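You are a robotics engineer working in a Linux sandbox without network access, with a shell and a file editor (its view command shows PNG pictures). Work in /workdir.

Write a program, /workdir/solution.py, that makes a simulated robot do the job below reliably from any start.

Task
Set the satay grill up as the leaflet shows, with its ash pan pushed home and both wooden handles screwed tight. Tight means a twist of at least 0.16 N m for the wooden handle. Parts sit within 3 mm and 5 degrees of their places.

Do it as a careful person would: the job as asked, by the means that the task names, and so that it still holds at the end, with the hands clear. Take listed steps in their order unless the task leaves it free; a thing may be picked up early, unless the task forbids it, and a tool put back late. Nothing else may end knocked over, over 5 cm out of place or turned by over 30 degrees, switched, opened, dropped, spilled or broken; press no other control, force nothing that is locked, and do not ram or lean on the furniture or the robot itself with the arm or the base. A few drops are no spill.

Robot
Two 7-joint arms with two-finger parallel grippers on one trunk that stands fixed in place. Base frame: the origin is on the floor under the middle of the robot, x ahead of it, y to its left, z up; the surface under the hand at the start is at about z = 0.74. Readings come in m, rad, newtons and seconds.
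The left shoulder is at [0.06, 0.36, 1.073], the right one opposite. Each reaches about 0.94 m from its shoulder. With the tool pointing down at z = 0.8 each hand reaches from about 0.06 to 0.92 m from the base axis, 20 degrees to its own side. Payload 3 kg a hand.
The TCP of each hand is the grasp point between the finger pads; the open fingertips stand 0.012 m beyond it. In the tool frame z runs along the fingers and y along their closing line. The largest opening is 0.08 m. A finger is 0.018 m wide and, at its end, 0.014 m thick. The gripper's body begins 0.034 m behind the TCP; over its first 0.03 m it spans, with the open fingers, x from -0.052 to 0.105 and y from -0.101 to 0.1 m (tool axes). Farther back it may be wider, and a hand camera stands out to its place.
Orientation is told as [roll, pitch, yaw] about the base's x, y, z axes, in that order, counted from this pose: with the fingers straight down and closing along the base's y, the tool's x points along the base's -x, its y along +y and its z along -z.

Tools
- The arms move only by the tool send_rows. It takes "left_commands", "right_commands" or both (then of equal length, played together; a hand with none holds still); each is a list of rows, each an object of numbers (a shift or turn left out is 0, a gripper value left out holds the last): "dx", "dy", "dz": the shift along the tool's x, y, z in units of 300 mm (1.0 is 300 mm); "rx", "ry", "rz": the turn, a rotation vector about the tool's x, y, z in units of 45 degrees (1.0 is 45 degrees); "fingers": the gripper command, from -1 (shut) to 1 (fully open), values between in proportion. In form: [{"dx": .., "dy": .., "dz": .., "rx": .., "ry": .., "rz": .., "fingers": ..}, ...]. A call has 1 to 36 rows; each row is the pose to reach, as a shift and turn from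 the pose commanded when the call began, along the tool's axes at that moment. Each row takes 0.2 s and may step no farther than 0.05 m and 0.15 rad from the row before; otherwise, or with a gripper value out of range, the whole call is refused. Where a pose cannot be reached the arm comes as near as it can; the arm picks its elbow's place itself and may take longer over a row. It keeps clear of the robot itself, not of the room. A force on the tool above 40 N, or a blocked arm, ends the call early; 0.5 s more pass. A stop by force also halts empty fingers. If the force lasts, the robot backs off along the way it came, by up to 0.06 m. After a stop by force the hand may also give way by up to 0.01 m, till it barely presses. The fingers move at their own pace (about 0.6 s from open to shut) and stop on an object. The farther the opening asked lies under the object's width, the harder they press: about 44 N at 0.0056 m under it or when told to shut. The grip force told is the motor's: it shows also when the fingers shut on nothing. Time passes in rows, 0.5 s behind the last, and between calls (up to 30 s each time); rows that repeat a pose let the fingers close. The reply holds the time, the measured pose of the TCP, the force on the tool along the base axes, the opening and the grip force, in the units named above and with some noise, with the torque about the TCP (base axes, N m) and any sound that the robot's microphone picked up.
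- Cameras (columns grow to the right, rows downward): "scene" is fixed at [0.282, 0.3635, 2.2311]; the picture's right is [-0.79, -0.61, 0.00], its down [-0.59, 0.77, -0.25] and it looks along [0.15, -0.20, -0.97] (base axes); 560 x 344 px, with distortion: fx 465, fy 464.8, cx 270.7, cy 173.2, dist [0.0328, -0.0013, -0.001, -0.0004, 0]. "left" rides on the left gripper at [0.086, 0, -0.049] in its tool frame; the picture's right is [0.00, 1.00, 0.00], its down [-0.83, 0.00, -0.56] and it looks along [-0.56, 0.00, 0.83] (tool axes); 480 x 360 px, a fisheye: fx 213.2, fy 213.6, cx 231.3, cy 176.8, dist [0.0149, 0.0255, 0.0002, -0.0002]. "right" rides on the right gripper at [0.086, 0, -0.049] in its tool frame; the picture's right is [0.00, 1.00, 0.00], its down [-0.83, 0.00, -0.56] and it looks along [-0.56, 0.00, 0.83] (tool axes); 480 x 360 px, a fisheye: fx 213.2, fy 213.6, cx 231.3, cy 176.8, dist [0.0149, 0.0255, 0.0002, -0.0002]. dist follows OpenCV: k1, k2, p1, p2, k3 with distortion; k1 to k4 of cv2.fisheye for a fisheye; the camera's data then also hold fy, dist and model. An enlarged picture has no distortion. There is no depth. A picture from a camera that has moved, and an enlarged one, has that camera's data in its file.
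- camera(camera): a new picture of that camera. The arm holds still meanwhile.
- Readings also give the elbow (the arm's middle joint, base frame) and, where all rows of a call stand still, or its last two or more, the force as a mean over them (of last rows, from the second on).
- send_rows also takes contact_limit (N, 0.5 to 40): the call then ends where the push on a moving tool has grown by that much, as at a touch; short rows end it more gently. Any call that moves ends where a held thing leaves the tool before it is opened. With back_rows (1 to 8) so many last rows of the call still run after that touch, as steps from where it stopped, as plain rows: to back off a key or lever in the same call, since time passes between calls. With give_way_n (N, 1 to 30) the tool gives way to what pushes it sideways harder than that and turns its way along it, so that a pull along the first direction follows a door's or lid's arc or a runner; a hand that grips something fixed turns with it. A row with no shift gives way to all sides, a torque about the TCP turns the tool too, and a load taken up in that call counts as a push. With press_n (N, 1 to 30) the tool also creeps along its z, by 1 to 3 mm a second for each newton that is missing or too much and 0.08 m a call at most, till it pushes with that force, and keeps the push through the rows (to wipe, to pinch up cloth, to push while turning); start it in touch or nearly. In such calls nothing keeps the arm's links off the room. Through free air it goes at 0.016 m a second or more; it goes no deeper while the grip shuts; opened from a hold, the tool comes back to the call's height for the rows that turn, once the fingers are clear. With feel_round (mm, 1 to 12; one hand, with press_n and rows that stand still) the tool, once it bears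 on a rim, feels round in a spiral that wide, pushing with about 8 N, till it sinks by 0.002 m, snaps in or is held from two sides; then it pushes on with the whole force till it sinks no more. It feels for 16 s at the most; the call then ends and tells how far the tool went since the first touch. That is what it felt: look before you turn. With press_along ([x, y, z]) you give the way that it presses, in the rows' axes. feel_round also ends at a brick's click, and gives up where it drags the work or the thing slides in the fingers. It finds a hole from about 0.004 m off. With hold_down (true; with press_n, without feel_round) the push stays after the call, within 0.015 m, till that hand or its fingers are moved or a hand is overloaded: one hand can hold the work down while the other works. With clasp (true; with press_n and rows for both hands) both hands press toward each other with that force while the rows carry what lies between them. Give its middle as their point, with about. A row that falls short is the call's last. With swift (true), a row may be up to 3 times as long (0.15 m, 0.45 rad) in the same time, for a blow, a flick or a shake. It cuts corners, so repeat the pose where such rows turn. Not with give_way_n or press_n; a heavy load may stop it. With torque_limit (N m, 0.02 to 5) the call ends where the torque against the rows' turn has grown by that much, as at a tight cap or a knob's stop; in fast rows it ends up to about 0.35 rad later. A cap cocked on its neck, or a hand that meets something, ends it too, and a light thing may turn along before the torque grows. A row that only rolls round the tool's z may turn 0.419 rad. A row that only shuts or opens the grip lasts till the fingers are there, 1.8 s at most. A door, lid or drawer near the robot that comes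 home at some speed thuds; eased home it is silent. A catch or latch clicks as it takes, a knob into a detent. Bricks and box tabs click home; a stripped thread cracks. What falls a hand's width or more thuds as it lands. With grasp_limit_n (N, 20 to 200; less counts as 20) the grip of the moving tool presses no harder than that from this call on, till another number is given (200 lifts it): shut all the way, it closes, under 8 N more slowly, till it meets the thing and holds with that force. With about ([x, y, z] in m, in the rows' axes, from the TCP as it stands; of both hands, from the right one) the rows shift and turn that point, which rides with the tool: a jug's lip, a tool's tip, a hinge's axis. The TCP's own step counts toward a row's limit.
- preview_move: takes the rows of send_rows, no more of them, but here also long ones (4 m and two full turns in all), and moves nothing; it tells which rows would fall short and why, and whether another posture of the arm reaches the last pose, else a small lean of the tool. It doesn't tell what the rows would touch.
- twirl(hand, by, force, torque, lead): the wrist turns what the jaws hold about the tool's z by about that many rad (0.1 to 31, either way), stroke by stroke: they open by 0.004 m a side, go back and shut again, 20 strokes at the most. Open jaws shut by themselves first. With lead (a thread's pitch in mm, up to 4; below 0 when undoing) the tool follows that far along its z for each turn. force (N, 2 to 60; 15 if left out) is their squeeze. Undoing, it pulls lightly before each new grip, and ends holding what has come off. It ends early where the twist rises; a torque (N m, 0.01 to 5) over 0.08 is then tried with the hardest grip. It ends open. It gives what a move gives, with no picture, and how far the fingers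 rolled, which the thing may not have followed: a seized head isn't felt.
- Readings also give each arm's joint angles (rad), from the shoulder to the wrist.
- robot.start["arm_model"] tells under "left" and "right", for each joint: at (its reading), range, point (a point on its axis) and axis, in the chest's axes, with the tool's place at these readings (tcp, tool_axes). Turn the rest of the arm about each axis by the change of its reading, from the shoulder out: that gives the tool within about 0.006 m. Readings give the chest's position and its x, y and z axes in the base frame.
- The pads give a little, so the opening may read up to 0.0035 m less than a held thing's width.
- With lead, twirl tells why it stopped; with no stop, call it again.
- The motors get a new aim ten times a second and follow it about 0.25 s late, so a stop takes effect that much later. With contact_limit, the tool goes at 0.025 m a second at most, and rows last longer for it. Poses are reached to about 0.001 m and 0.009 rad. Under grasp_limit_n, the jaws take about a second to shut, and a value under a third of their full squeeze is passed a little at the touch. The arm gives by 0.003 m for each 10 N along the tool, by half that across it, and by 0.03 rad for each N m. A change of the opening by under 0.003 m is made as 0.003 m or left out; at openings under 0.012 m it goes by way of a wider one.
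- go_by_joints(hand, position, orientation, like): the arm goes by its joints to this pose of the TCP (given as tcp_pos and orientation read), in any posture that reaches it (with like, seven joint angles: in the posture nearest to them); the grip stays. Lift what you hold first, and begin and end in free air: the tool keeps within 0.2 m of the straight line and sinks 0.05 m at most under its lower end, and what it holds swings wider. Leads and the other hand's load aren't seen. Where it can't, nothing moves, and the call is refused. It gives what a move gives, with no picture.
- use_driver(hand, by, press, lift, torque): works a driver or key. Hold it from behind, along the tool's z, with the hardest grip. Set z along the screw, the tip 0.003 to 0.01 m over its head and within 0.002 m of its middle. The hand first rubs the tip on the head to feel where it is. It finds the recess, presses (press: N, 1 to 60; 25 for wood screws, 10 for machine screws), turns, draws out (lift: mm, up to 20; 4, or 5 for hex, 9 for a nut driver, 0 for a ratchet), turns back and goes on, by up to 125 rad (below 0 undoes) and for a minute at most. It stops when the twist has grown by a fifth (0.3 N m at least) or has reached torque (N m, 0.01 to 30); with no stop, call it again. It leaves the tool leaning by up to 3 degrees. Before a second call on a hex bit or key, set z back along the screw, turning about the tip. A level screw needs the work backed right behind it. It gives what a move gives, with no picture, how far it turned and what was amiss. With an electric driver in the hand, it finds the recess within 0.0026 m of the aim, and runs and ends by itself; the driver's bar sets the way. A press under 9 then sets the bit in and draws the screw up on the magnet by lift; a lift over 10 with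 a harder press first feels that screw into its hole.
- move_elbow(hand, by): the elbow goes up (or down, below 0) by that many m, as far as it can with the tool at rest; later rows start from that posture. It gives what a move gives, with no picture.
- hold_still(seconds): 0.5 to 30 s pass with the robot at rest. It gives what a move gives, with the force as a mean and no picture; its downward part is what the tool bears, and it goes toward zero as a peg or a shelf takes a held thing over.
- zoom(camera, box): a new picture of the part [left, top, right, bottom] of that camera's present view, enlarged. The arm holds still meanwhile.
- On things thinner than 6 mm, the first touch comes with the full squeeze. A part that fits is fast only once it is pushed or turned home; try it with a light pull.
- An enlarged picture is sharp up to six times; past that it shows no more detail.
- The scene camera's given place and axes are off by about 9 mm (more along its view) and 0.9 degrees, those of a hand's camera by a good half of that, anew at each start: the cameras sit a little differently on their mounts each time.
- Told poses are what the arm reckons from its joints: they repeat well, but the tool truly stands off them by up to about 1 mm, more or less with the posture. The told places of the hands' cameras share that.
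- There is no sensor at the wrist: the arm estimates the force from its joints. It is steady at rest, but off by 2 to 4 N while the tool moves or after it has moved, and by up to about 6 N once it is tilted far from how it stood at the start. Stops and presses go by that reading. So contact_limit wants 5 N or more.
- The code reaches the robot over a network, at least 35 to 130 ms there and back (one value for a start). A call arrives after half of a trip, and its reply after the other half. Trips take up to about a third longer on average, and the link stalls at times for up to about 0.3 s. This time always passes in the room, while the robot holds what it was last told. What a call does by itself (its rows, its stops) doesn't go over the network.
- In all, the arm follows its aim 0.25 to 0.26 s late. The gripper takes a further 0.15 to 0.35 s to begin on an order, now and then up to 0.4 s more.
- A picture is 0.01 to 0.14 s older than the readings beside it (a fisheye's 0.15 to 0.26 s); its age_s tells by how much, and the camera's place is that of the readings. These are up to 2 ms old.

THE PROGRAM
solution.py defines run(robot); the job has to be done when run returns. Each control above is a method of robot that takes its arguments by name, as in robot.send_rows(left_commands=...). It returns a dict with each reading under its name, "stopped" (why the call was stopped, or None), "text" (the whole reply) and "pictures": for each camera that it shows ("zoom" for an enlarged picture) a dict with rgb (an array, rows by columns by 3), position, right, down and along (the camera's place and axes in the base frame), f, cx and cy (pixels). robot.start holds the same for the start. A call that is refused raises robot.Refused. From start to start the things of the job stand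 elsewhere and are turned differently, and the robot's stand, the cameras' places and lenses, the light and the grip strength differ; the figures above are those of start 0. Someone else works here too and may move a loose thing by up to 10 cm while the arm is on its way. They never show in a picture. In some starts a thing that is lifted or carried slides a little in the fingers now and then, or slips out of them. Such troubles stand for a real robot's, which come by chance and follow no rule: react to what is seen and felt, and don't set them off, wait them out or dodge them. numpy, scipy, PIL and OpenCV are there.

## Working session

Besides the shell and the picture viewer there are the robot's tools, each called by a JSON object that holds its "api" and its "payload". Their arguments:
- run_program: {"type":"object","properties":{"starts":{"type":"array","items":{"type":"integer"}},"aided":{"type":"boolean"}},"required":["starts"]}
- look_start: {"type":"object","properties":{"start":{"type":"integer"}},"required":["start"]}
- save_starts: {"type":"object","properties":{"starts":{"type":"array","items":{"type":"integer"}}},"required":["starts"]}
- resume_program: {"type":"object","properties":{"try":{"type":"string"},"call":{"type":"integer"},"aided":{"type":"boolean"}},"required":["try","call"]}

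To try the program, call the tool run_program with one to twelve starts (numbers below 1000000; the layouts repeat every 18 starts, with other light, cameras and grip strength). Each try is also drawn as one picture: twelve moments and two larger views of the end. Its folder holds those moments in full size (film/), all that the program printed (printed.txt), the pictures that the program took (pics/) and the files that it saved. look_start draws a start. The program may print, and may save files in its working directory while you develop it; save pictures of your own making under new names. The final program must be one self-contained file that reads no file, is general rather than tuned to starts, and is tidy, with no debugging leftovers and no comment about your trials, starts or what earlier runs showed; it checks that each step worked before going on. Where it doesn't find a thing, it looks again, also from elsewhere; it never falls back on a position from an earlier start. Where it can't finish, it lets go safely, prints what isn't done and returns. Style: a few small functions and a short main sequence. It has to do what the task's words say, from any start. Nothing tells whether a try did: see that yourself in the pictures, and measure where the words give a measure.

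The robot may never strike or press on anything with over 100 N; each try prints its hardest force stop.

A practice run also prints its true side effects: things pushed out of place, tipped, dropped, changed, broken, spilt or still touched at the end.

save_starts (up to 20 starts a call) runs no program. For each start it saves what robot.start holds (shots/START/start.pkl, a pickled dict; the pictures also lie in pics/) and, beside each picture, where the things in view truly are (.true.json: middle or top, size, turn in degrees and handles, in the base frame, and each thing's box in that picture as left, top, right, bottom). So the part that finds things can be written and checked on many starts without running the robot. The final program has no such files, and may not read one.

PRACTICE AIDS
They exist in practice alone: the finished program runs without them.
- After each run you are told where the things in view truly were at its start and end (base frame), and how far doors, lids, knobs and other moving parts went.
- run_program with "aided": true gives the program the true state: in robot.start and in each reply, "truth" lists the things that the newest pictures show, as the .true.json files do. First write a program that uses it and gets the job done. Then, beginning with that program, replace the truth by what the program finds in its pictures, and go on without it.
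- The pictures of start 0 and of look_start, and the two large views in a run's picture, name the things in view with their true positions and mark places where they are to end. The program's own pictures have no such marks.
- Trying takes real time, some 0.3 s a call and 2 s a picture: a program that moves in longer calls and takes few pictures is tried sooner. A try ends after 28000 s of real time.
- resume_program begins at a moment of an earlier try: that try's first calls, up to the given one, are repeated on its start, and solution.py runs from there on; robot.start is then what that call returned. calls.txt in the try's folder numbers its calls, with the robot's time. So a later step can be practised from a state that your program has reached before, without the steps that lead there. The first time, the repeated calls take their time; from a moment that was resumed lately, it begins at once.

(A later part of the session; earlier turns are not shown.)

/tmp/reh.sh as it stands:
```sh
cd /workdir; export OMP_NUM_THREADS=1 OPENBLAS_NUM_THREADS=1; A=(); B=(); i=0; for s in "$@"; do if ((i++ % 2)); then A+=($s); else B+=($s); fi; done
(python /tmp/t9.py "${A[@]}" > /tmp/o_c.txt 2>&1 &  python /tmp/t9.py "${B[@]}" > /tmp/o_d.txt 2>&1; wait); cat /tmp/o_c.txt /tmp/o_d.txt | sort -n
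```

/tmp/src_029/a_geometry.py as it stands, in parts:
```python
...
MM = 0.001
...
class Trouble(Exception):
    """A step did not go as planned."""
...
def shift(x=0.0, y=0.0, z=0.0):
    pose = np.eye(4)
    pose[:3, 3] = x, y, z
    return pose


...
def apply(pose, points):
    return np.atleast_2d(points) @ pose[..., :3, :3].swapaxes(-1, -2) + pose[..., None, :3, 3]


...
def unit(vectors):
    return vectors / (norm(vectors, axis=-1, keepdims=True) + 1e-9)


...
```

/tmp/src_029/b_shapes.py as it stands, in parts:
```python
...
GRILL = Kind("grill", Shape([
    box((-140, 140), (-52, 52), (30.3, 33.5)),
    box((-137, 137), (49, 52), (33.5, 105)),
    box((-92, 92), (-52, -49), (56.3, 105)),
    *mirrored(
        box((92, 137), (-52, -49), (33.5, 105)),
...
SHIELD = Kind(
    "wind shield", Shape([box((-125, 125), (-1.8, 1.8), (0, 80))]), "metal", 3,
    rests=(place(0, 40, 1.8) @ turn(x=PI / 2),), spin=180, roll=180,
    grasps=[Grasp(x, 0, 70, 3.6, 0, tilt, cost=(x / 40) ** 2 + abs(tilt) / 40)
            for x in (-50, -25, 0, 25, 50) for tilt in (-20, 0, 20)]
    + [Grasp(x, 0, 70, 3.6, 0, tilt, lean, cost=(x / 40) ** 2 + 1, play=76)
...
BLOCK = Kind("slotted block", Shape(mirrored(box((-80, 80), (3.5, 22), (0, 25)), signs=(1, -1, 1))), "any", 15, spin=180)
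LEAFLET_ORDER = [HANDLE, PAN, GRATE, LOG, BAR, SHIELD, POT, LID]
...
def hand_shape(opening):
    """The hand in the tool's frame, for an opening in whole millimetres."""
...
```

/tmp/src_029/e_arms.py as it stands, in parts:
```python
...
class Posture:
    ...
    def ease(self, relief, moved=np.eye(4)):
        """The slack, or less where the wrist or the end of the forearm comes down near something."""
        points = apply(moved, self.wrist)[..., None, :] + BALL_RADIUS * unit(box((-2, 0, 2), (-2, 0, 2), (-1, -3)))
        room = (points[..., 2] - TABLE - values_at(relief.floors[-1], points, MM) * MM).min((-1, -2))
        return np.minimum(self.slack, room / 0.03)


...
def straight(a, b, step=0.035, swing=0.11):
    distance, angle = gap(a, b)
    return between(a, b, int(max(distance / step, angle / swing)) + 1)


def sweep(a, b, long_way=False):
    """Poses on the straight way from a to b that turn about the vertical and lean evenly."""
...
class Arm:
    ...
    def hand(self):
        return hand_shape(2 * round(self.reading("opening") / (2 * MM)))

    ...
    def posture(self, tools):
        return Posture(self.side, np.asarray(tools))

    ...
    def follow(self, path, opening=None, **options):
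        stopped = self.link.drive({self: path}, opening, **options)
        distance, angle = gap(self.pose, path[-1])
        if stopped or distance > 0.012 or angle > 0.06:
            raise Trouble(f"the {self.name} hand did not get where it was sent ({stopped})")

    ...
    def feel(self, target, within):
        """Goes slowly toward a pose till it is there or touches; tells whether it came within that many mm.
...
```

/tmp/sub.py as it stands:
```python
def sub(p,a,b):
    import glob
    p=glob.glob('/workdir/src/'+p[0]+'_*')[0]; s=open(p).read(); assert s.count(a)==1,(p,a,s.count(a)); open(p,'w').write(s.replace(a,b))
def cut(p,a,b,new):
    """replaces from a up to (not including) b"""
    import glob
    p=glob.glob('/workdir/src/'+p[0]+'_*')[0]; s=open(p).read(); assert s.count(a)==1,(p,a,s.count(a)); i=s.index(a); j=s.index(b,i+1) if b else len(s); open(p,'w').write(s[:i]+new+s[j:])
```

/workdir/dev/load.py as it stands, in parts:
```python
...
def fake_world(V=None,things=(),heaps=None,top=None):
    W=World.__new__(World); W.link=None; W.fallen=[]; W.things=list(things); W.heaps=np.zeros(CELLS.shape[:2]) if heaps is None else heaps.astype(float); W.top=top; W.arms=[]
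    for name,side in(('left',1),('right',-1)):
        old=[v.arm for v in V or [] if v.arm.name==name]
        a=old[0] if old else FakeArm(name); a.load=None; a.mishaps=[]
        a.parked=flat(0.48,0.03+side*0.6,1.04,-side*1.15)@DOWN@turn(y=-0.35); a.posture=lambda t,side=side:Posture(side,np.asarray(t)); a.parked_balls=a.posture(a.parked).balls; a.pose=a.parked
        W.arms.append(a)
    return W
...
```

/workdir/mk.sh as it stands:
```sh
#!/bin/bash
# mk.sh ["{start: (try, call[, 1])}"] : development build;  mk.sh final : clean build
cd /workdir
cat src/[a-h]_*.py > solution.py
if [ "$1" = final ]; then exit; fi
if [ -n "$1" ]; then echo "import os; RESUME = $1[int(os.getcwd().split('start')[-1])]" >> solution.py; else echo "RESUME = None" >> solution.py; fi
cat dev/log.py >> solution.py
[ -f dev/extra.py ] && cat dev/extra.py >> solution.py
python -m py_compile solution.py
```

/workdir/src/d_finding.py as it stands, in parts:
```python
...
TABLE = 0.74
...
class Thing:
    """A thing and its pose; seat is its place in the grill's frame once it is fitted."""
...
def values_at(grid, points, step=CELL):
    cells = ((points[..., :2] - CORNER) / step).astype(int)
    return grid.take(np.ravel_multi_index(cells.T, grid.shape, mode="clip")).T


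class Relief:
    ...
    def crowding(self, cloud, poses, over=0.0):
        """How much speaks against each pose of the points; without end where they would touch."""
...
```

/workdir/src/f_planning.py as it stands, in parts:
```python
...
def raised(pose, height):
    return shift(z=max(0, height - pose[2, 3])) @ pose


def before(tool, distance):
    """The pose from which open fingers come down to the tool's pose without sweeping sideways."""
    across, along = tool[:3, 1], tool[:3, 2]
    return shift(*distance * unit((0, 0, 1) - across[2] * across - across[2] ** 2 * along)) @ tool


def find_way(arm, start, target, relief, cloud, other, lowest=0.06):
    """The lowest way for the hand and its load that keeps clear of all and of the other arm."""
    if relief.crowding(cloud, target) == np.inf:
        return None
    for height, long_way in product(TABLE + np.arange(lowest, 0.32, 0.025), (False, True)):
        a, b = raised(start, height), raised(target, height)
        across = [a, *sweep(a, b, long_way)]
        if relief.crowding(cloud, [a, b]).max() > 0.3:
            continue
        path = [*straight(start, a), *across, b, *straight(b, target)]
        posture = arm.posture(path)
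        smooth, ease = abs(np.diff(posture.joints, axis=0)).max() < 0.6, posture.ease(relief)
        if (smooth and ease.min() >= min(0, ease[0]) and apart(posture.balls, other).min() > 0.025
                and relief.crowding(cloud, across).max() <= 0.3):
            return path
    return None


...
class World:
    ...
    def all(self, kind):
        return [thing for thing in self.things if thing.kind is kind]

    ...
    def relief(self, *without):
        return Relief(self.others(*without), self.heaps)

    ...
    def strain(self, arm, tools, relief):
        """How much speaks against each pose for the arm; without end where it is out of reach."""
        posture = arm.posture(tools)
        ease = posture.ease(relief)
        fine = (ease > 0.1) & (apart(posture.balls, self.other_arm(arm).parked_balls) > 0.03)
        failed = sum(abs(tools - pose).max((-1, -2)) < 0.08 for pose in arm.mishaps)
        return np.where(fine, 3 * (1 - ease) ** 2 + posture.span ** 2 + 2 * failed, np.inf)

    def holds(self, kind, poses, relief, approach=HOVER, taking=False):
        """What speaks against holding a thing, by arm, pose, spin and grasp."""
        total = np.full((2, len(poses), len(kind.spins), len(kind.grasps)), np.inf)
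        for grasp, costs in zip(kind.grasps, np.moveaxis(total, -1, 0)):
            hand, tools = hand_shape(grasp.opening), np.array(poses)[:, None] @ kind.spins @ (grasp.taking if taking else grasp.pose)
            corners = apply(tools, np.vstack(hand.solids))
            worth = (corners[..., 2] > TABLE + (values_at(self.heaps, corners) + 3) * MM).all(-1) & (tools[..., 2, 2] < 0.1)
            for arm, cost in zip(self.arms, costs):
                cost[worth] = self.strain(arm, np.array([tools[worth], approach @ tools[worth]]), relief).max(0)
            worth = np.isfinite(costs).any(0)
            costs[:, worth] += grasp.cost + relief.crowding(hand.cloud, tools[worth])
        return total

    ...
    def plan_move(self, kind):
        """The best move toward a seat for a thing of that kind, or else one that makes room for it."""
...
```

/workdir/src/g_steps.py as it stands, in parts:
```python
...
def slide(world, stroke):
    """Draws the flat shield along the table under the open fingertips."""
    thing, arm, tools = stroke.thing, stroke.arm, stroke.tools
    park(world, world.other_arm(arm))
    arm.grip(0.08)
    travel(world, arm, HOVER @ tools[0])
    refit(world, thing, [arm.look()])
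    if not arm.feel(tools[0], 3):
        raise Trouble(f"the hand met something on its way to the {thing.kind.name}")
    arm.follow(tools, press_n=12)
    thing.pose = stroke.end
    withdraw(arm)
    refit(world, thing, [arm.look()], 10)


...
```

```bash
cd /workdir; for s in 57 58 63 68; do echo "== $s"; grep -v 'fit own\|fit side\|fit wide' runs/029_start$s/log.txt | cut -c1-230 | tail -n +5; done
```

```text
== 57
[30 74s] TAKE_STOCK
[30 74s]   found grill grate pan log log pot lid handle handle bar bar block shield [[-1.8, 0.7, -8.4, 0.7, 0.4, -0.0], [2.0, -2.1, -19.6, -0.3, 0.7, -0.3]] cpu 52
[30 74s] PICK wind shield left grasp [3] from [0.684, 0.501, 0.748] to [0.787, 0.016, 0.816] seat dq [[1.0, -0.9], [0.5, -0.5]]
[33 109s]    fit refit wind shield q 0.79 chg [0.4, 0.7, 0.0, 0.0, 0.0, 0.2] err [-0.7, 0.0, 0.0] tilt 0/0.0 yaw -33.0/-32.8
[37 113s]    fit refit wind shield q 0.82 chg [-0.0, -0.1, 0.0, 0.0, 0.0, -0.3] err [-0.7, -0.1, 0.0] tilt 0/0.0 yaw -33.0/-33.1
[41 118s]    fit refit_load wind shield q 0.68 chg [-0.2, -0.3, -0.5, -0.1, 0.4, -0.2] err [-1.0, 0.2, 0.1] tilt 0/0.3 yaw -33.0/-32.9
[43 126s]    move_elbow {'hand': 'left', 'by': 0.2}  left hand out of reach, approached as far as the arm can: row 1 [([-0.4, -1.9, -4.5], 0.004)]
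[46 130s]    fit refit wind shield q 0.91 chg [-13.0, 15.4, 0.0, -0.0, -0.0, -3.9] err [2.0, 0.4, -0.2] tilt 90/90.0 yaw 41.0/41.1
[46 130s] INSTALL wind shield
[46 130s] SLIDE
[49 137s]    fit refit wind shield q 0.97 chg [-1.2, -0.1, 0.0, -0.0, 0.0, 0.0] err [0.8, 0.3, -0.2] tilt 90/90.0 yaw 41.0/41.1
[53 145s]    fit refit wind shield q 0.86 chg [-0.1, 1.1, 0.0, 0.0, 0.0, 0.8] err [-0.1, 0.1, -0.2] tilt 90/90.0 yaw 30.0/30.8
[53 145s] PICK wind shield left grasp [0] from [0.423, 0.494, 0.742] to [0.787, 0.016, 0.816] seat dq [[0.3, -0.3], [0.5, -0.5]]
[54 147s] TROUBLE in pick the left hand has no clear way
[54 147s] TROUBLE in install the left hand has no clear way
[54 147s] LET_GO
[58 152s] LOOK_ROUND
[67 176s]    move_elbow {'hand': 'left', 'by': 0.2}  left hand out of reach, approached as far as the arm can: row 1 [([1.6, -0.3, 0.1], 0.0799)]
[81 209s]    move_elbow {'hand': 'right', 'by': 0.2}  right hand out of reach, approached as far as the arm can: row 1 [([-1.9, 0.6, 1.4], 0.0799)]
[88 222s] TAKE_STOCK
[88 222s]   found grill grate pan log log pot lid handle handle bar bar shield block [[-1.8, 0.7, -8.4, 0.7, 0.4, -0.0], [2.0, -2.1, -19.6, -0.3, 0.7, -0.3]] cpu 45
[88 222s] INSTALL wind shield
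[88 222s] PICK wind shield left grasp [22] from [0.422, 0.492, 0.742] to [0.787, 0.016, 0.816] seat dq [[0.4, -0.3], [0.8, -0.7]]
[91 259s]    fit refit wind shield q 0.76 chg [1.2, 0.8, 0.0, -0.0, -0.0, 0.1] err [-0.4, -0.5, -0.2] tilt 90/90.0 yaw 30.0/30.6
[94 262s]    fit refit wind shield q 0.86 chg [0.2, 0.5, 0.0, -0.0, 0.0, -0.0] err [-0.2, 0.0, -0.2] tilt 90/90.0 yaw 30.0/30.6
[98 268s]    fit refit_load wind shield q 0.64 chg [0.6, 0.1, 0.2, -0.0, 0.3, -0.1] err [-3.9, 3.0, 2.7] tilt 112/67.9 yaw 32.0/30.5
[98 268s] FIT_IN
[101 275s]    fit refit_load wind shield q 0.89 chg [-1.0, -0.3, 2.0, -0.0, 0.3, 0.0] err [0.5, 1.7, 0.6] tilt 179/0.8 yaw -89.0/-88.4
[105 278s]    fit refit_load wind shield q 0.86 chg [-0.0, -0.0, 0.2, 0.0, -0.2, 0.1] err [-0.2, 1.7, 0.8] tilt 180/0.2 yaw -89.0/-88.5
[106 280s] PUSH_HOME left
[109 282s]    fit refit_load wind shield q 0.96 chg [-0.3, -0.1, 0.6, 0.0, -0.0, -0.0] err [0.5, 1.3, 0.7] tilt 179/0.4 yaw -89.0/-88.5
[113 288s]    fit check_seated wind shield q 0.91 chg [1.4, -0.5, -0.2, 0.2, 0.0, -0.1] err [-0.1, 1.1, 0.6] tilt 180/0.2 yaw -89.0/-88.6
[113 288s] INSPECT
[116 294s]    fit refit_load wind shield q 0.94 chg [0.9, -0.5, -0.1, 0.1, 0.1, 0.0] err [-0.1, 1.6, 0.6] tilt 180/0.2 yaw -89.0/-88.5
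[116 294s] END 02:42:37 cpu 105
== 58
[29 73s]   found grill grate pan log log pot lid handle handle bar bar block shield [[2.6, 1.5, 2.1, 0.2, -0.1, -0.2], [-2.7, -4.8, 3.1, -0.5, -0.0, 0.0]] cpu 51
[29 73s] PICK wind shield left grasp [3] from [0.681, 0.604, 0.748] to [0.831, 0.131, 0.816] seat dq [[0.4, -0.4], [0.2, -0.1]]
[32 108s]    fit refit wind shield q 0.96 chg [0.1, -0.0, 0.0, 0.0, 0.0, 0.1] err [-1.1, 0.8, -0.0] tilt 0/0.0 yaw -17.0/-17.2
[34 110s]    fit refit wind shield q 0.84 chg [0.1, 0.1, 0.0, 0.0, 0.0, -0.0] err [-1.1, 0.9, -0.0] tilt 0/0.0 yaw -17.0/-17.2
[38 116s]    fit refit_load wind shield q 0.95 chg [-0.3, 0.3, -0.5, 0.3, 0.4, 0.0] err [-0.8, 1.0, 0.2] tilt 0/0.6 yaw -17.0/-17.3
[40 123s]    move_elbow {'hand': 'left', 'by': 0.2}  left hand out of reach, approached as far as the arm can: row 1 [([-2.6, -0.7, -2.4], 0.004)]
[43 127s]    fit refit wind shield q 0.89 chg [-16.2, 8.1, 0.0, 0.0, 0.0, -4.5] err [0.8, 0.1, -0.2] tilt 90/90.0 yaw 55.0/55.5
[43 127s] INSTALL wind shield
[43 127s] SLIDE
[46 135s]    fit refit wind shield q 0.93 chg [-0.8, 0.1, 0.0, -0.0, -0.0, 0.0] err [0.0, 0.3, -0.2] tilt 90/90.0 yaw 55.0/55.5
[50 143s]    fit refit wind shield q 0.90 chg [1.8, 1.3, 0.0, 0.0, 0.0, 2.3] err [-0.2, 0.3, -0.2] tilt 90/90.0 yaw 32.0/32.3
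[50 143s] PICK wind shield left grasp [22] from [0.474, 0.557, 0.742] to [0.831, 0.131, 0.816] seat dq [[-0.2, 0.2], [0.2, -0.1]]
[53 151s]    fit refit wind shield q 0.82 chg [-1.3, 0.2, 0.0, 0.0, -0.0, 0.0] err [-1.5, 0.4, -0.2] tilt 90/90.0 yaw 32.0/32.4
[56 154s]    fit refit wind shield q 0.89 chg [0.5, -0.2, 0.0, -0.0, -0.0, -0.0] err [-1.0, 0.3, -0.2] tilt 90/90.0 yaw 32.0/32.3
[60 160s]    fit refit_load wind shield q 0.86 chg [0.5, 0.6, 1.8, 0.1, 1.2, -0.2] err [-3.7, 1.2, 0.2] tilt 112/68.3 yaw 33.0/31.4
[60 160s] FIT_IN
[63 168s]    fit refit_load wind shield q 0.75 chg [-0.8, -0.6, 0.8, 0.0, 2.6, 0.1] err [-0.8, 1.4, 0.1] tilt 177/2.6 yaw -87.0/-87.4
[66 169s]    fit refit_load wind shield q 0.81 chg [-0.1, 0.5, -0.3, -0.0, -0.1, 0.1] err [-0.5, 1.9, 0.9] tilt 180/0.2 yaw -87.0/-87.5
[69 173s] PUSH_HOME left
[72 176s]    fit refit_load wind shield q 0.82 chg [-0.2, -0.0, 0.2, 0.1, 0.1, 0.0] err [-0.1, 1.0, 0.3] tilt 180/0.2 yaw -87.0/-87.4
[76 181s]    fit check_seated wind shield q 0.87 chg [0.4, -0.2, 0.1, -0.9, 0.1, -0.0] err [-0.9, 0.5, -0.1] tilt 180/0.9 yaw -87.0/-87.4
[76 181s] INSPECT
[79 187s]    fit refit_load wind shield q 0.84 chg [0.5, -0.2, 0.1, 0.1, 0.0, 0.2] err [-1.0, 0.3, -0.1] tilt 180/0.1 yaw -87.0/-87.2
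[79 187s] END 02:36:45 cpu 58
== 63
[28 72s] PICK wind shield left grasp [7] from [0.464, 0.479, 0.748] to [0.717, 0.052, 0.816] seat dq [[0.2, -0.2], [0.0, -0.0]]
[31 107s]    fit refit wind shield q 0.95 chg [0.1, 0.6, 0.0, 0.0, 0.0, 0.1] err [0.1, -0.1, 0.0] tilt 0/0.0 yaw -11.0/-10.9
[33 110s]    fit refit wind shield q 0.82 chg [0.0, -0.3, 0.0, 0.0, 0.0, -0.2] err [0.1, -0.4, 0.0] tilt 0/0.0 yaw -11.0/-11.1
[37 115s]    fit refit_load wind shield q 0.96 chg [-0.0, 0.2, -0.2, 0.0, 0.1, 0.0] err [0.3, -1.1, 0.2] tilt 0/0.5 yaw -11.0/-11.0
[41 122s]    fit refit wind shield q 0.98 chg [-3.3, -10.6, 0.0, -0.0, -0.0, 1.9] err [0.7, -1.6, -0.2] tilt 90/90.0 yaw -13.0/166.9
[41 122s] INSTALL wind shield
[41 122s] SLIDE
[44 130s]    fit refit wind shield q 0.95 chg [-0.9, 0.6, -0.0, -0.0, 0.0, 0.1] err [-0.2, -1.1, -0.2] tilt 90/90.0 yaw -13.0/166.9
[48 138s]    fit refit wind shield q 0.92 chg [4.8, -2.2, 0.0, 0.0, 0.0, -13.5] err [0.8, -1.2, -0.2] tilt 90/90.0 yaw 1.0/1.5
[48 138s] SLIDE
[51 144s]    fit refit wind shield q 0.93 chg [-1.2, -0.4, 0.0, 0.0, 0.0, -0.0] err [-0.4, -1.6, -0.2] tilt 90/90.0 yaw 1.0/1.4
[55 153s]    fit refit wind shield q 0.95 chg [6.9, 3.6, 0.0, -0.0, -0.0, -8.1] err [-0.1, -0.4, -0.2] tilt 90/90.0 yaw 22.0/21.9
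[55 153s] PICK wind shield left grasp [24] from [0.371, 0.574, 0.742] to [0.717, 0.052, 0.816] seat dq [[0.3, -0.2], [0.0, -0.0]]
[58 162s]    move_elbow {'hand': 'left', 'by': 0.2}  left hand out of reach, approached as far as the arm can: row 1 [([0.5, 1.4, -1.2], 0.0799)]
[59 162s]    fit refit wind shield q 0.92 chg [1.3, -0.4, 0.0, 0.0, 0.0, -0.0] err [1.2, -0.8, -0.2] tilt 90/90.0 yaw 22.0/21.8
[62 165s]    fit refit wind shield q 0.93 chg [0.4, 1.0, 0.0, -0.0, 0.0, 0.1] err [1.6, 0.2, -0.2] tilt 90/90.0 yaw 22.0/21.9
[66 171s]    fit refit_load wind shield q 0.84 chg [0.4, 0.1, 0.4, 0.2, -0.0, -0.2] err [-1.3, 4.1, 1.8] tilt 68/68.4 yaw 24.0/22.0
[66 171s] FIT_IN
[68 179s]    move_elbow {'hand': 'left', 'by': 0.2}  left hand out of reach, approached as far as the arm can: row 1 [([0.2, 0.4, -1.1], 0.0036)]
[70 179s]    fit refit_load wind shield q 0.87 chg [-0.8, 0.1, 3.5, -0.2, -0.1, 0.0] err [0.3, -1.3, 2.0] tilt 1/0.2 yaw -98.0/-97.7
[73 181s]    fit refit_load wind shield q 0.90 chg [0.2, 0.3, 0.6, -0.1, 0.0, 0.0] err [1.1, -1.3, 1.0] tilt 0/0.2 yaw -98.0/-97.8
[76 185s] PUSH_HOME left
[79 188s]    fit refit_load wind shield q 0.90 chg [0.1, 0.0, 0.2, -0.1, 0.0, 0.1] err [1.1, -0.5, 0.7] tilt 0/0.2 yaw -98.0/-97.9
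[83 192s]    fit check_seated wind shield q 0.97 chg [-0.1, -0.8, -0.4, -0.4, -0.1, -0.0] err [0.5, -2.0, 0.2] tilt 0/0.4 yaw -98.0/-97.7
[83 192s] INSPECT
[85 200s]    move_elbow {'hand': 'left', 'by': 0.2}  left hand out of reach, approached as far as the arm can: row 1 [([1.0, 0.9, -0.2], 0.0797)]
[87 200s]    fit refit_load wind shield q 0.96 chg [-0.5, -0.4, -0.4, 0.1, -0.0, 0.0] err [1.0, -1.7, 0.3] tilt 0/0.1 yaw -98.0/-97.7
[87 200s] END 02:37:32 cpu 61
== 68
[29 72s]   found grill grate pan log log pot lid handle handle bar bar block shield [[-0.6, 6.5, 6.8, -0.2, 0.5, -0.3], [-2.2, -2.0, 3.1, -0.1, -0.0, -0.1]] cpu 51
[29 72s] PICK wind shield left grasp [6] from [0.68, 0.453, 0.748] to [0.762, 0.024, 0.816] seat dq [[0.3, -0.3], [0.1, -0.1]]
[32 107s]    fit refit wind shield q 0.97 chg [0.1, 1.1, -0.0, 0.0, 0.0, -0.0] err [-0.2, 1.0, -0.0] tilt 0/0.0 yaw -4.0/-3.8
[36 111s]    fit refit wind shield q 0.93 chg [-0.0, -0.4, 0.0, 0.0, 0.0, 0.0] err [-0.3, 0.6, -0.0] tilt 0/0.0 yaw -4.0/-3.8
[40 116s]    fit refit_load wind shield q 0.19 chg [0.1, -0.5, 0.1, -0.1, -0.5, -0.2] err [-0.1, -0.1, 12.6] tilt 0/0.5 yaw -4.0/-3.5
[42 120s]    move_elbow {'hand': 'left', 'by': 0.2}  left hand out of reach, approached as far as the arm can: row 1 [([-0.5, -0.8, -2.4], 0.0037)]
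[45 124s]    fit refit wind shield q 0.93 chg [2.1, 15.4, 0.0, 0.0, 0.0, -0.4] err [0.1, 0.4, -0.2] tilt 90/90.0 yaw 0.0/-0.4
[45 124s] INSTALL wind shield
[45 124s] SLIDE
[48 131s]    fit refit wind shield q 0.84 chg [0.1, -1.2, 0.0, 0.0, 0.0, -0.1] err [0.2, -0.8, -0.2] tilt 90/90.0 yaw 0.0/-0.5
[50 136s]    send_rows {'press_n': 12} stopped in row 2 (left hand): the force on the tool passed its limit at 40 N (the readings  [([0.2, 0.6, 0.6], 0.0797)]
[50 136s] TROUBLE in slide the left hand did not get where it was sent (stopped in row 2 (left hand): the force on the tool passed its limit at 40 N (the readings are from after the stop); the commanded pose is now the measured on
[50 136s] TROUBLE in install the left hand did not get where it was sent (stopped in row 2 (left hand): the force on the tool passed its limit at 40 N (the readings are from after the stop); the commanded pose is now the measured 
[50 136s] LET_GO
[54 142s] LOOK_ROUND
[62 164s]    move_elbow {'hand': 'left', 'by': 0.2}  left hand out of reach, approached as far as the arm can: row 1 [([0.5, -1.9, -0.8], 0.0797)]
[76 197s]    move_elbow {'hand': 'right', 'by': 0.2}  right hand out of reach, approached as far as the arm can: row 1 [([0.5, 1.0, -1.0], 0.08)]
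[83 210s] TAKE_STOCK
[83 210s]   found grill grate pan log log pot lid handle handle bar bar shield block [[-0.6, 6.5, 6.8, -0.2, 0.5, -0.3], [-2.2, -2.0, 3.1, -0.1, -0.0, -0.1]] cpu 50
[83 210s] INSTALL wind shield
[83 210s] SLIDE
[86 248s]    fit refit wind shield q 0.82 chg [0.1, 1.8, 0.0, 0.0, 0.0, 0.1] err [-0.2, 0.6, -0.2] tilt 90/90.0 yaw 0.0/-0.3
[90 257s]    fit refit wind shield q 0.86 chg [1.7, 2.2, 0.0, -0.0, -0.0, -1.9] err [-0.3, 1.2, -0.2] tilt 90/90.0 yaw 28.0/28.1
[90 257s] PICK wind shield left grasp [22] from [0.427, 0.485, 0.742] to [0.762, 0.023, 0.816] seat dq [[0.2, -0.2], [0.5, -0.4]]
[93 266s]    move_elbow {'hand': 'left', 'by': 0.2}  left hand out of reach, approached as far as the arm can: row 1 [([1.1, 2.6, 0.4], 0.0797)]
[94 266s]    fit refit wind shield q 0.83 chg [2.2, 0.4, 0.0, 0.0, -0.0, 0.0] err [1.9, 1.6, -0.2] tilt 90/90.0 yaw 28.0/28.1
[98 270s]    fit refit wind shield q 0.83 chg [-1.7, -0.6, 0.0, -0.0, -0.0, 0.2] err [0.1, 1.0, -0.2] tilt 90/90.0 yaw 28.0/28.4
[102 276s]    fit refit_load wind shield q 0.62 chg [-1.2, 0.3, 0.8, 0.3, -0.4, 0.1] err [-2.3, 5.8, 2.1] tilt 112/68.3 yaw 30.0/28.4
[102 276s] FIT_IN
[104 284s]    move_elbow {'hand': 'left', 'by': 0.2}  left hand out of reach, approached as far as the arm can: row 1 [([-0.3, 0.5, -2.1], 0.0037)]
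[106 284s]    fit refit_load wind shield q 0.90 chg [3.1, -0.2, 5.0, -0.2, -0.6, -0.2] err [0.7, 0.8, 1.4] tilt 179/0.4 yaw -92.0/-91.8
[111 288s]    fit refit_load wind shield q 0.94 chg [0.5, -0.2, 0.8, -0.1, -0.2, 0.0] err [0.6, 1.0, 1.0] tilt 179/0.3 yaw -92.0/-91.8
[113 290s] PUSH_HOME left
[116 293s]    fit refit_load wind shield q 0.91 chg [-0.3, 0.1, 0.0, 0.2, -0.0, 0.1] err [0.6, 0.1, 1.2] tilt 180/0.2 yaw -92.0/-92.0
[120 298s]    fit check_seated wind shield q 0.95 chg [1.2, 0.3, -0.2, 0.1, 0.0, -0.0] err [0.3, -0.1, 0.5] tilt 180/0.1 yaw -92.0/-92.1
[120 298s] INSPECT
[123 304s]    fit refit_load wind shield q 0.93 chg [0.7, 0.1, -0.1, 0.0, 0.1, 0.1] err [0.1, 0.4, 0.6] tilt 180/0.1 yaw -92.0/-91.9
[123 304s] END 02:43:08 cpu 111
```

```bash
cd /workdir && cat /tmp/v6.py | head -20; cat > /tmp/w1.py <<'EOF'
__name__='x'; exec(open('/tmp/t9.py').read())
K={k.name:k for k in LEAFLET_ORDER+[GRILL,BLOCK]}
d=pickle.load(open('runs/029_start57/state053.pkl','rb'))
W=fake_world(None,[Thing(K[n],p,None if s is None else K[n].seats[s]) for n,p,s in d['things']],d['heaps'],d['top'])
m=W.plan_move(SHIELD); print(m.grasp.opening, m.start.round(3))
a=m.arm; T=before(m.start@m.grasp.taking,0.06); R=W.relief(None); H=hand_shape(m.grasp.opening).cloud
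print(T.round(3), R.crowding(H,T), a.posture(T).slack, a.posture(T).ease(R), a.posture(m.start@m.grasp.taking).ease(R))
for h in (0.15,0.2,0.25,0.3):
    b=raised(T,TABLE+h); path=[*sweep(raised(a.parked,TABLE+h),b),*straight(b,T)]; P=a.posture(path); print(h,P.slack.round(1),P.ease(R).min(),abs(np.diff(P.joints,axis=0)).max())
EOF
python /tmp/w1.py
```

```text
__name__='x'; exec(open('/tmp/t9.py').read())
K={k.name:k for k in LEAFLET_ORDER+[GRILL,BLOCK]}
def state(path):
    d=pickle.load(open(path,'rb')); return fake_world(None,[Thing(K[n],p,None if k is None else K[n].seats[k]) for n,p,k in d['things']],d['heaps'].astype(float),d['top'])
if sys.argv[0].endswith('v6.py'):
    W=state('/workdir/runs/028_start53/state138.pkl'); m=W.plan_move(SHIELD); a=m.arm; T=before(m.start@m.grasp.taking,0.06); R=W.relief(); H=hand_shape(80).cloud
    print(T.round(3)); print('crowd',R.crowding(H,T),R.crowding(H,m.start@m.grasp.taking),W.relief(m.thing).crowding(H,m.start@m.grasp.taking))
    P=apply(T,H); fl=values_at(R.floors[0],P,MM); d=(P[:,2]-TABLE)/MM-fl; print(P[d.argmin()],d.min(),fl[d.argmin()],H[d.argmin()])
    for lw in (False,True):
        b=raised(T,TABLE+0.15); path=[*sweep(a.parked,b,lw),*straight(b,T)]; po=a.posture(path); print(abs(np.diff(po.joints,axis=0)).max(),po.slack.round(1),po.ease(R).round(1))
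14 [[ 0.859  0.    -0.512  0.423]
 [ 0.512 -0.     0.859  0.494]
 [ 0.    -1.    -0.     0.742]
 [ 0.     0.     0.     1.   ]]
[[-0.632  0.     0.775  0.298]
 [-0.775 -0.    -0.632  0.566]
 [ 0.    -1.     0.     0.742]
 [ 0.     0.     0.     1.   ]] [inf] 1.0 1.0 1.0
0.15 [1. 1. 1. 1. 1. 1. 1. 1. 1. 1. 1. 1. 1. 1. 1. 1. 1. 1. 1. 1. 1. 1. 1. 1.
 1. 1. 1. 1. 1.] 1.0 0.10261119778825822
0.2 [1. 1. 1. 1. 1. 1. 1. 1. 1. 1. 1. 1. 1. 1. 1. 1. 1. 1. 1. 1. 1. 1. 1. 1.
 1. 1. 1. 1. 1. 1.] 1.0 0.11456420566464098
0.25 [1. 1. 1. 1. 1. 1. 1. 1. 1. 1. 1. 1. 1. 1. 1. 1. 1. 1. 1. 1. 1. 1. 1. 1.
 1. 1. 1. 1. 1. 1. 1. 1.] 1.0 0.10751493998179029
0.3 [1. 1. 1. 1. 1. 1. 1. 1. 1. 1. 1. 1. 1. 1. 1. 1. 1. 1. 1. 1. 1. 1. 1. 1.
 1. 1. 1. 1. 1. 1. 1. 1. 1.] 1.0 0.11491291193269837
```

```bash
cd /workdir && cat > /tmp/e2.py <<'EOF'
exec(open('/tmp/sub.py').read())
cut('f', "def before(tool, distance):", "def find_way", '''def before(tools, distance):
    """The poses from which open fingers come down to the tool's poses without sweeping sideways."""
    across, along, poses = tools[..., :3, 1], tools[..., :3, 2], tools.copy()
    poses[..., :3, 3] += distance * unit((0, 0, 1) - across[..., 2:] * (across + across[..., 2:] * along))
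    return poses


''')
cut('f', "            corners = apply(tools, np.vstack(hand.solids))", "            worth = np.isfinite(costs).any(0)", '''            stages = np.array([tools, before(tools, 0.06) if taking else approach @ tools])
            corners = apply(stages, np.vstack(hand.solids))
            worth = (corners[..., 2] > TABLE + (values_at(self.heaps, corners) + 3) * MM).all((0, -1)) & (tools[..., 2, 2] < 0.1)
            for arm, cost in zip(self.arms, costs):
                cost[worth] = self.strain(arm, stages[:, worth], relief).max(0)
''')
sub('g', """    if not arm.feel(tools[0], 3):
        raise Trouble(f"the hand met something on its way to the {thing.kind.name}")
    arm.follow(tools, press_n=12)""", """    if not arm.feel(shift(z=-2 * MM) @ tools[0], 5):
        raise Trouble(f"the hand met something on its way to the {thing.kind.name}")
    arm.follow(tools, press_n=9)""")
EOF
python /tmp/e2.py; python /tmp/w1.py | head -12; bash /tmp/reh.sh $(seq 0 17)
```

```text
80 [[ 0.859  0.    -0.512  0.423]
 [ 0.512 -0.     0.859  0.494]
 [ 0.    -1.    -0.     0.742]
 [ 0.     0.     0.     1.   ]]
[[-0.645 -0.192  0.74   0.303]
 [-0.753  0.322 -0.573  0.56 ]
 [-0.128 -0.927 -0.352  0.79 ]
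 [ 0.     0.     0.     1.   ]] [0.] 1.0 1.0 1.0
0.15 [1. 1. 1. 1. 1. 1. 1. 1. 1. 1. 1. 1. 1. 1. 1. 1. 1. 1. 1. 1. 1. 1. 1. 1.] 1.0 0.12672428691092308
0.2 [1. 1. 1. 1. 1. 1. 1. 1. 1. 1. 1. 1. 1. 1. 1. 1. 1. 1. 1. 1. 1. 1. 1. 1.
 1. 1.] 1.0 0.11397793166402526
0.25 [1. 1. 1. 1. 1. 1. 1. 1. 1. 1. 1. 1. 1. 1. 1. 1. 1. 1. 1. 1. 1. 1. 1. 1.
0 OK (.71 .10 -90) haR6>.50,-.35 haR0 haR2>.63,-.04 haL0 paL1 grL0 loL4 loL4 C(.64 .15 -100)-90 baR31 baL29 shL7 poR1 liR1 66s
1 OK (.70 .06 -91) haR8>.61,-.08 haR0 haR11>.48,-.10 haL6>.45,.45 haL0 paR1 grL1 loL4 loL4 baR31 baR13 shL7 poR1 liR1 51s
2 OK (.82 .16 -96) x3 x3 x3 baR31>.65,-.40 C(.76 .14 -90)-138 haR7>.67,.00 haL0 haR2>.67,.00 haR0 paL1 grL0 loL4 loL4 baR19 baR22>.50,.10 baL31 shL6 poR1 liR1 68s
3 OK (.73 .02 -89) C(.71 .04 -80)-138 haR8>.65,-.12 haR0 haR2>.65,-.12 haL0 paR1 grL0 loL4 loL4 baR31 baR22 shL7 poR1 liR1 44s
4 OK (.78 .13 -87) C(.74 .15 -90)-90 haL6>.50,.50 haL0 haR7>.65,.02 haR0 paR1 grL0 loL4 loL4 baL31 baL19 shL7 poR1 liR1 45s
5 OK (.82 .04 -97) paL1>.55,.05 C(.74 .10 -90)-138 haR7>.65,-.04 haL0 haR6>.55,-.35 haR0 paL0 grL0 loL4 loL1 baR22 baR22>.50,.05 baL31 shL6 poR1 liR1 40s
6 OK (.71 .05 -95) haR6>.45,-.50 haR0 haR8>.61,-.08 haL0 paL1 grL0 loL4 loL4 baR31 baL22 shL7 poR1 liR1 47s
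7 OK (.72 .12 89) C(.59 .11 0)90 C(.73 .12 -90)-90 haR7>.64,-.01 haL0 haR6>.50,-.30 haR0 paR1 grL0 loL4 loL1 baL22 baL19 shL7 poR1 liR1 39s
8 OK (.70 .17 87) C(.59 -.10 -0)90 C(.74 .17 -100)-90 haR7>.63,.05 haL0 haR7>.63,.05 haL0 paR1 grL0 loL4 loL4 baL31 baR31>.45,.10 baL31 shL7 poL1 liR1 46s
9 OK (.66 .06 -98) haR7>.56,-.07 haR0 haR6>.40,-.30 haL0 paR1 grL0 loL4 loL4 baR31 baR31 shL7 poR1 liR1 49s
10 OK (.82 .04 84) paR1>.70,-.50 loL4>.60,.55 C(.74 .05 90)138 C(.68 .05 180)70 C(.71 .04 -100)-90 haR6>.60,-.50 haR0 haR4>.60,-.47 haR6>.60,-.09 haL0 paR1 grL0 loL4 loL4 baR31 baR22 shL6 poR0 liR1 32s
11 OK (.76 .11 86) C(.65 .05 -180)90 C(.73 .11 -90)-90 haR6>.55,-.30 haR0 haR12>.56,-.28 haR6>.55,-.10 haL0 paL1 grL1 loL4 loL1 baR22 baL13 shL7 poR0 liR1 37s
12 OK (.71 .17 -91) haR6>.45,-.35 haR0 haR6>.45,-.20 haL0 paR0 grL0 loL4 loL4 baL31 baR22>.50,.15 baL31 shL7 poL1 liR1 61s
13 OK (.74 .11 -96) haR6>.50,-.40 haR0 haL6>.50,.50 haL0 paR1 grL0 loL4 loL4 baL22 baR31>.45,.05 baL31 shL6 poR1 liR1 55s
14 OK (.71 .03 -92) haR6>.45,-.40 haR0 haR2>.61,-.11 haL0 paR1 grL0 loL4 loL4 baR31 baR22 shL6 poR1 liR1 51s
15 OK (.74 .10 -88) haR6>.55,-.25 haR0 haL6>.50,.50 haL0 paL1 grL0 loL4 loL4 baL31 baR31>.45,.10 baL31 shL6 poR1 liR1 55s
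16 OK (.67 .05 -90) C(.62 .04 -90)-90 haR8>.53,-.10 haR0 haR2>.47,-.16 haL6>.45,.45 haL0 paL0 grL0 loL4 loL0>.45,.15 loL4 baR22 baR23 shL7 poR1 liR1 51s
17 OK (.62 .20 -90) C(.54 .17 -90)-90 haR8>.46,.03 haL0 haL8>.46,.03 haL0 paR1 grL0 loL4 loL1 baR31 baR13 shL7 poR1 liR1 50s
```

```bash
cd /workdir && mv dev/extra.py dev/flat_test.py && ./mk.sh
```

```text
(no output)
```

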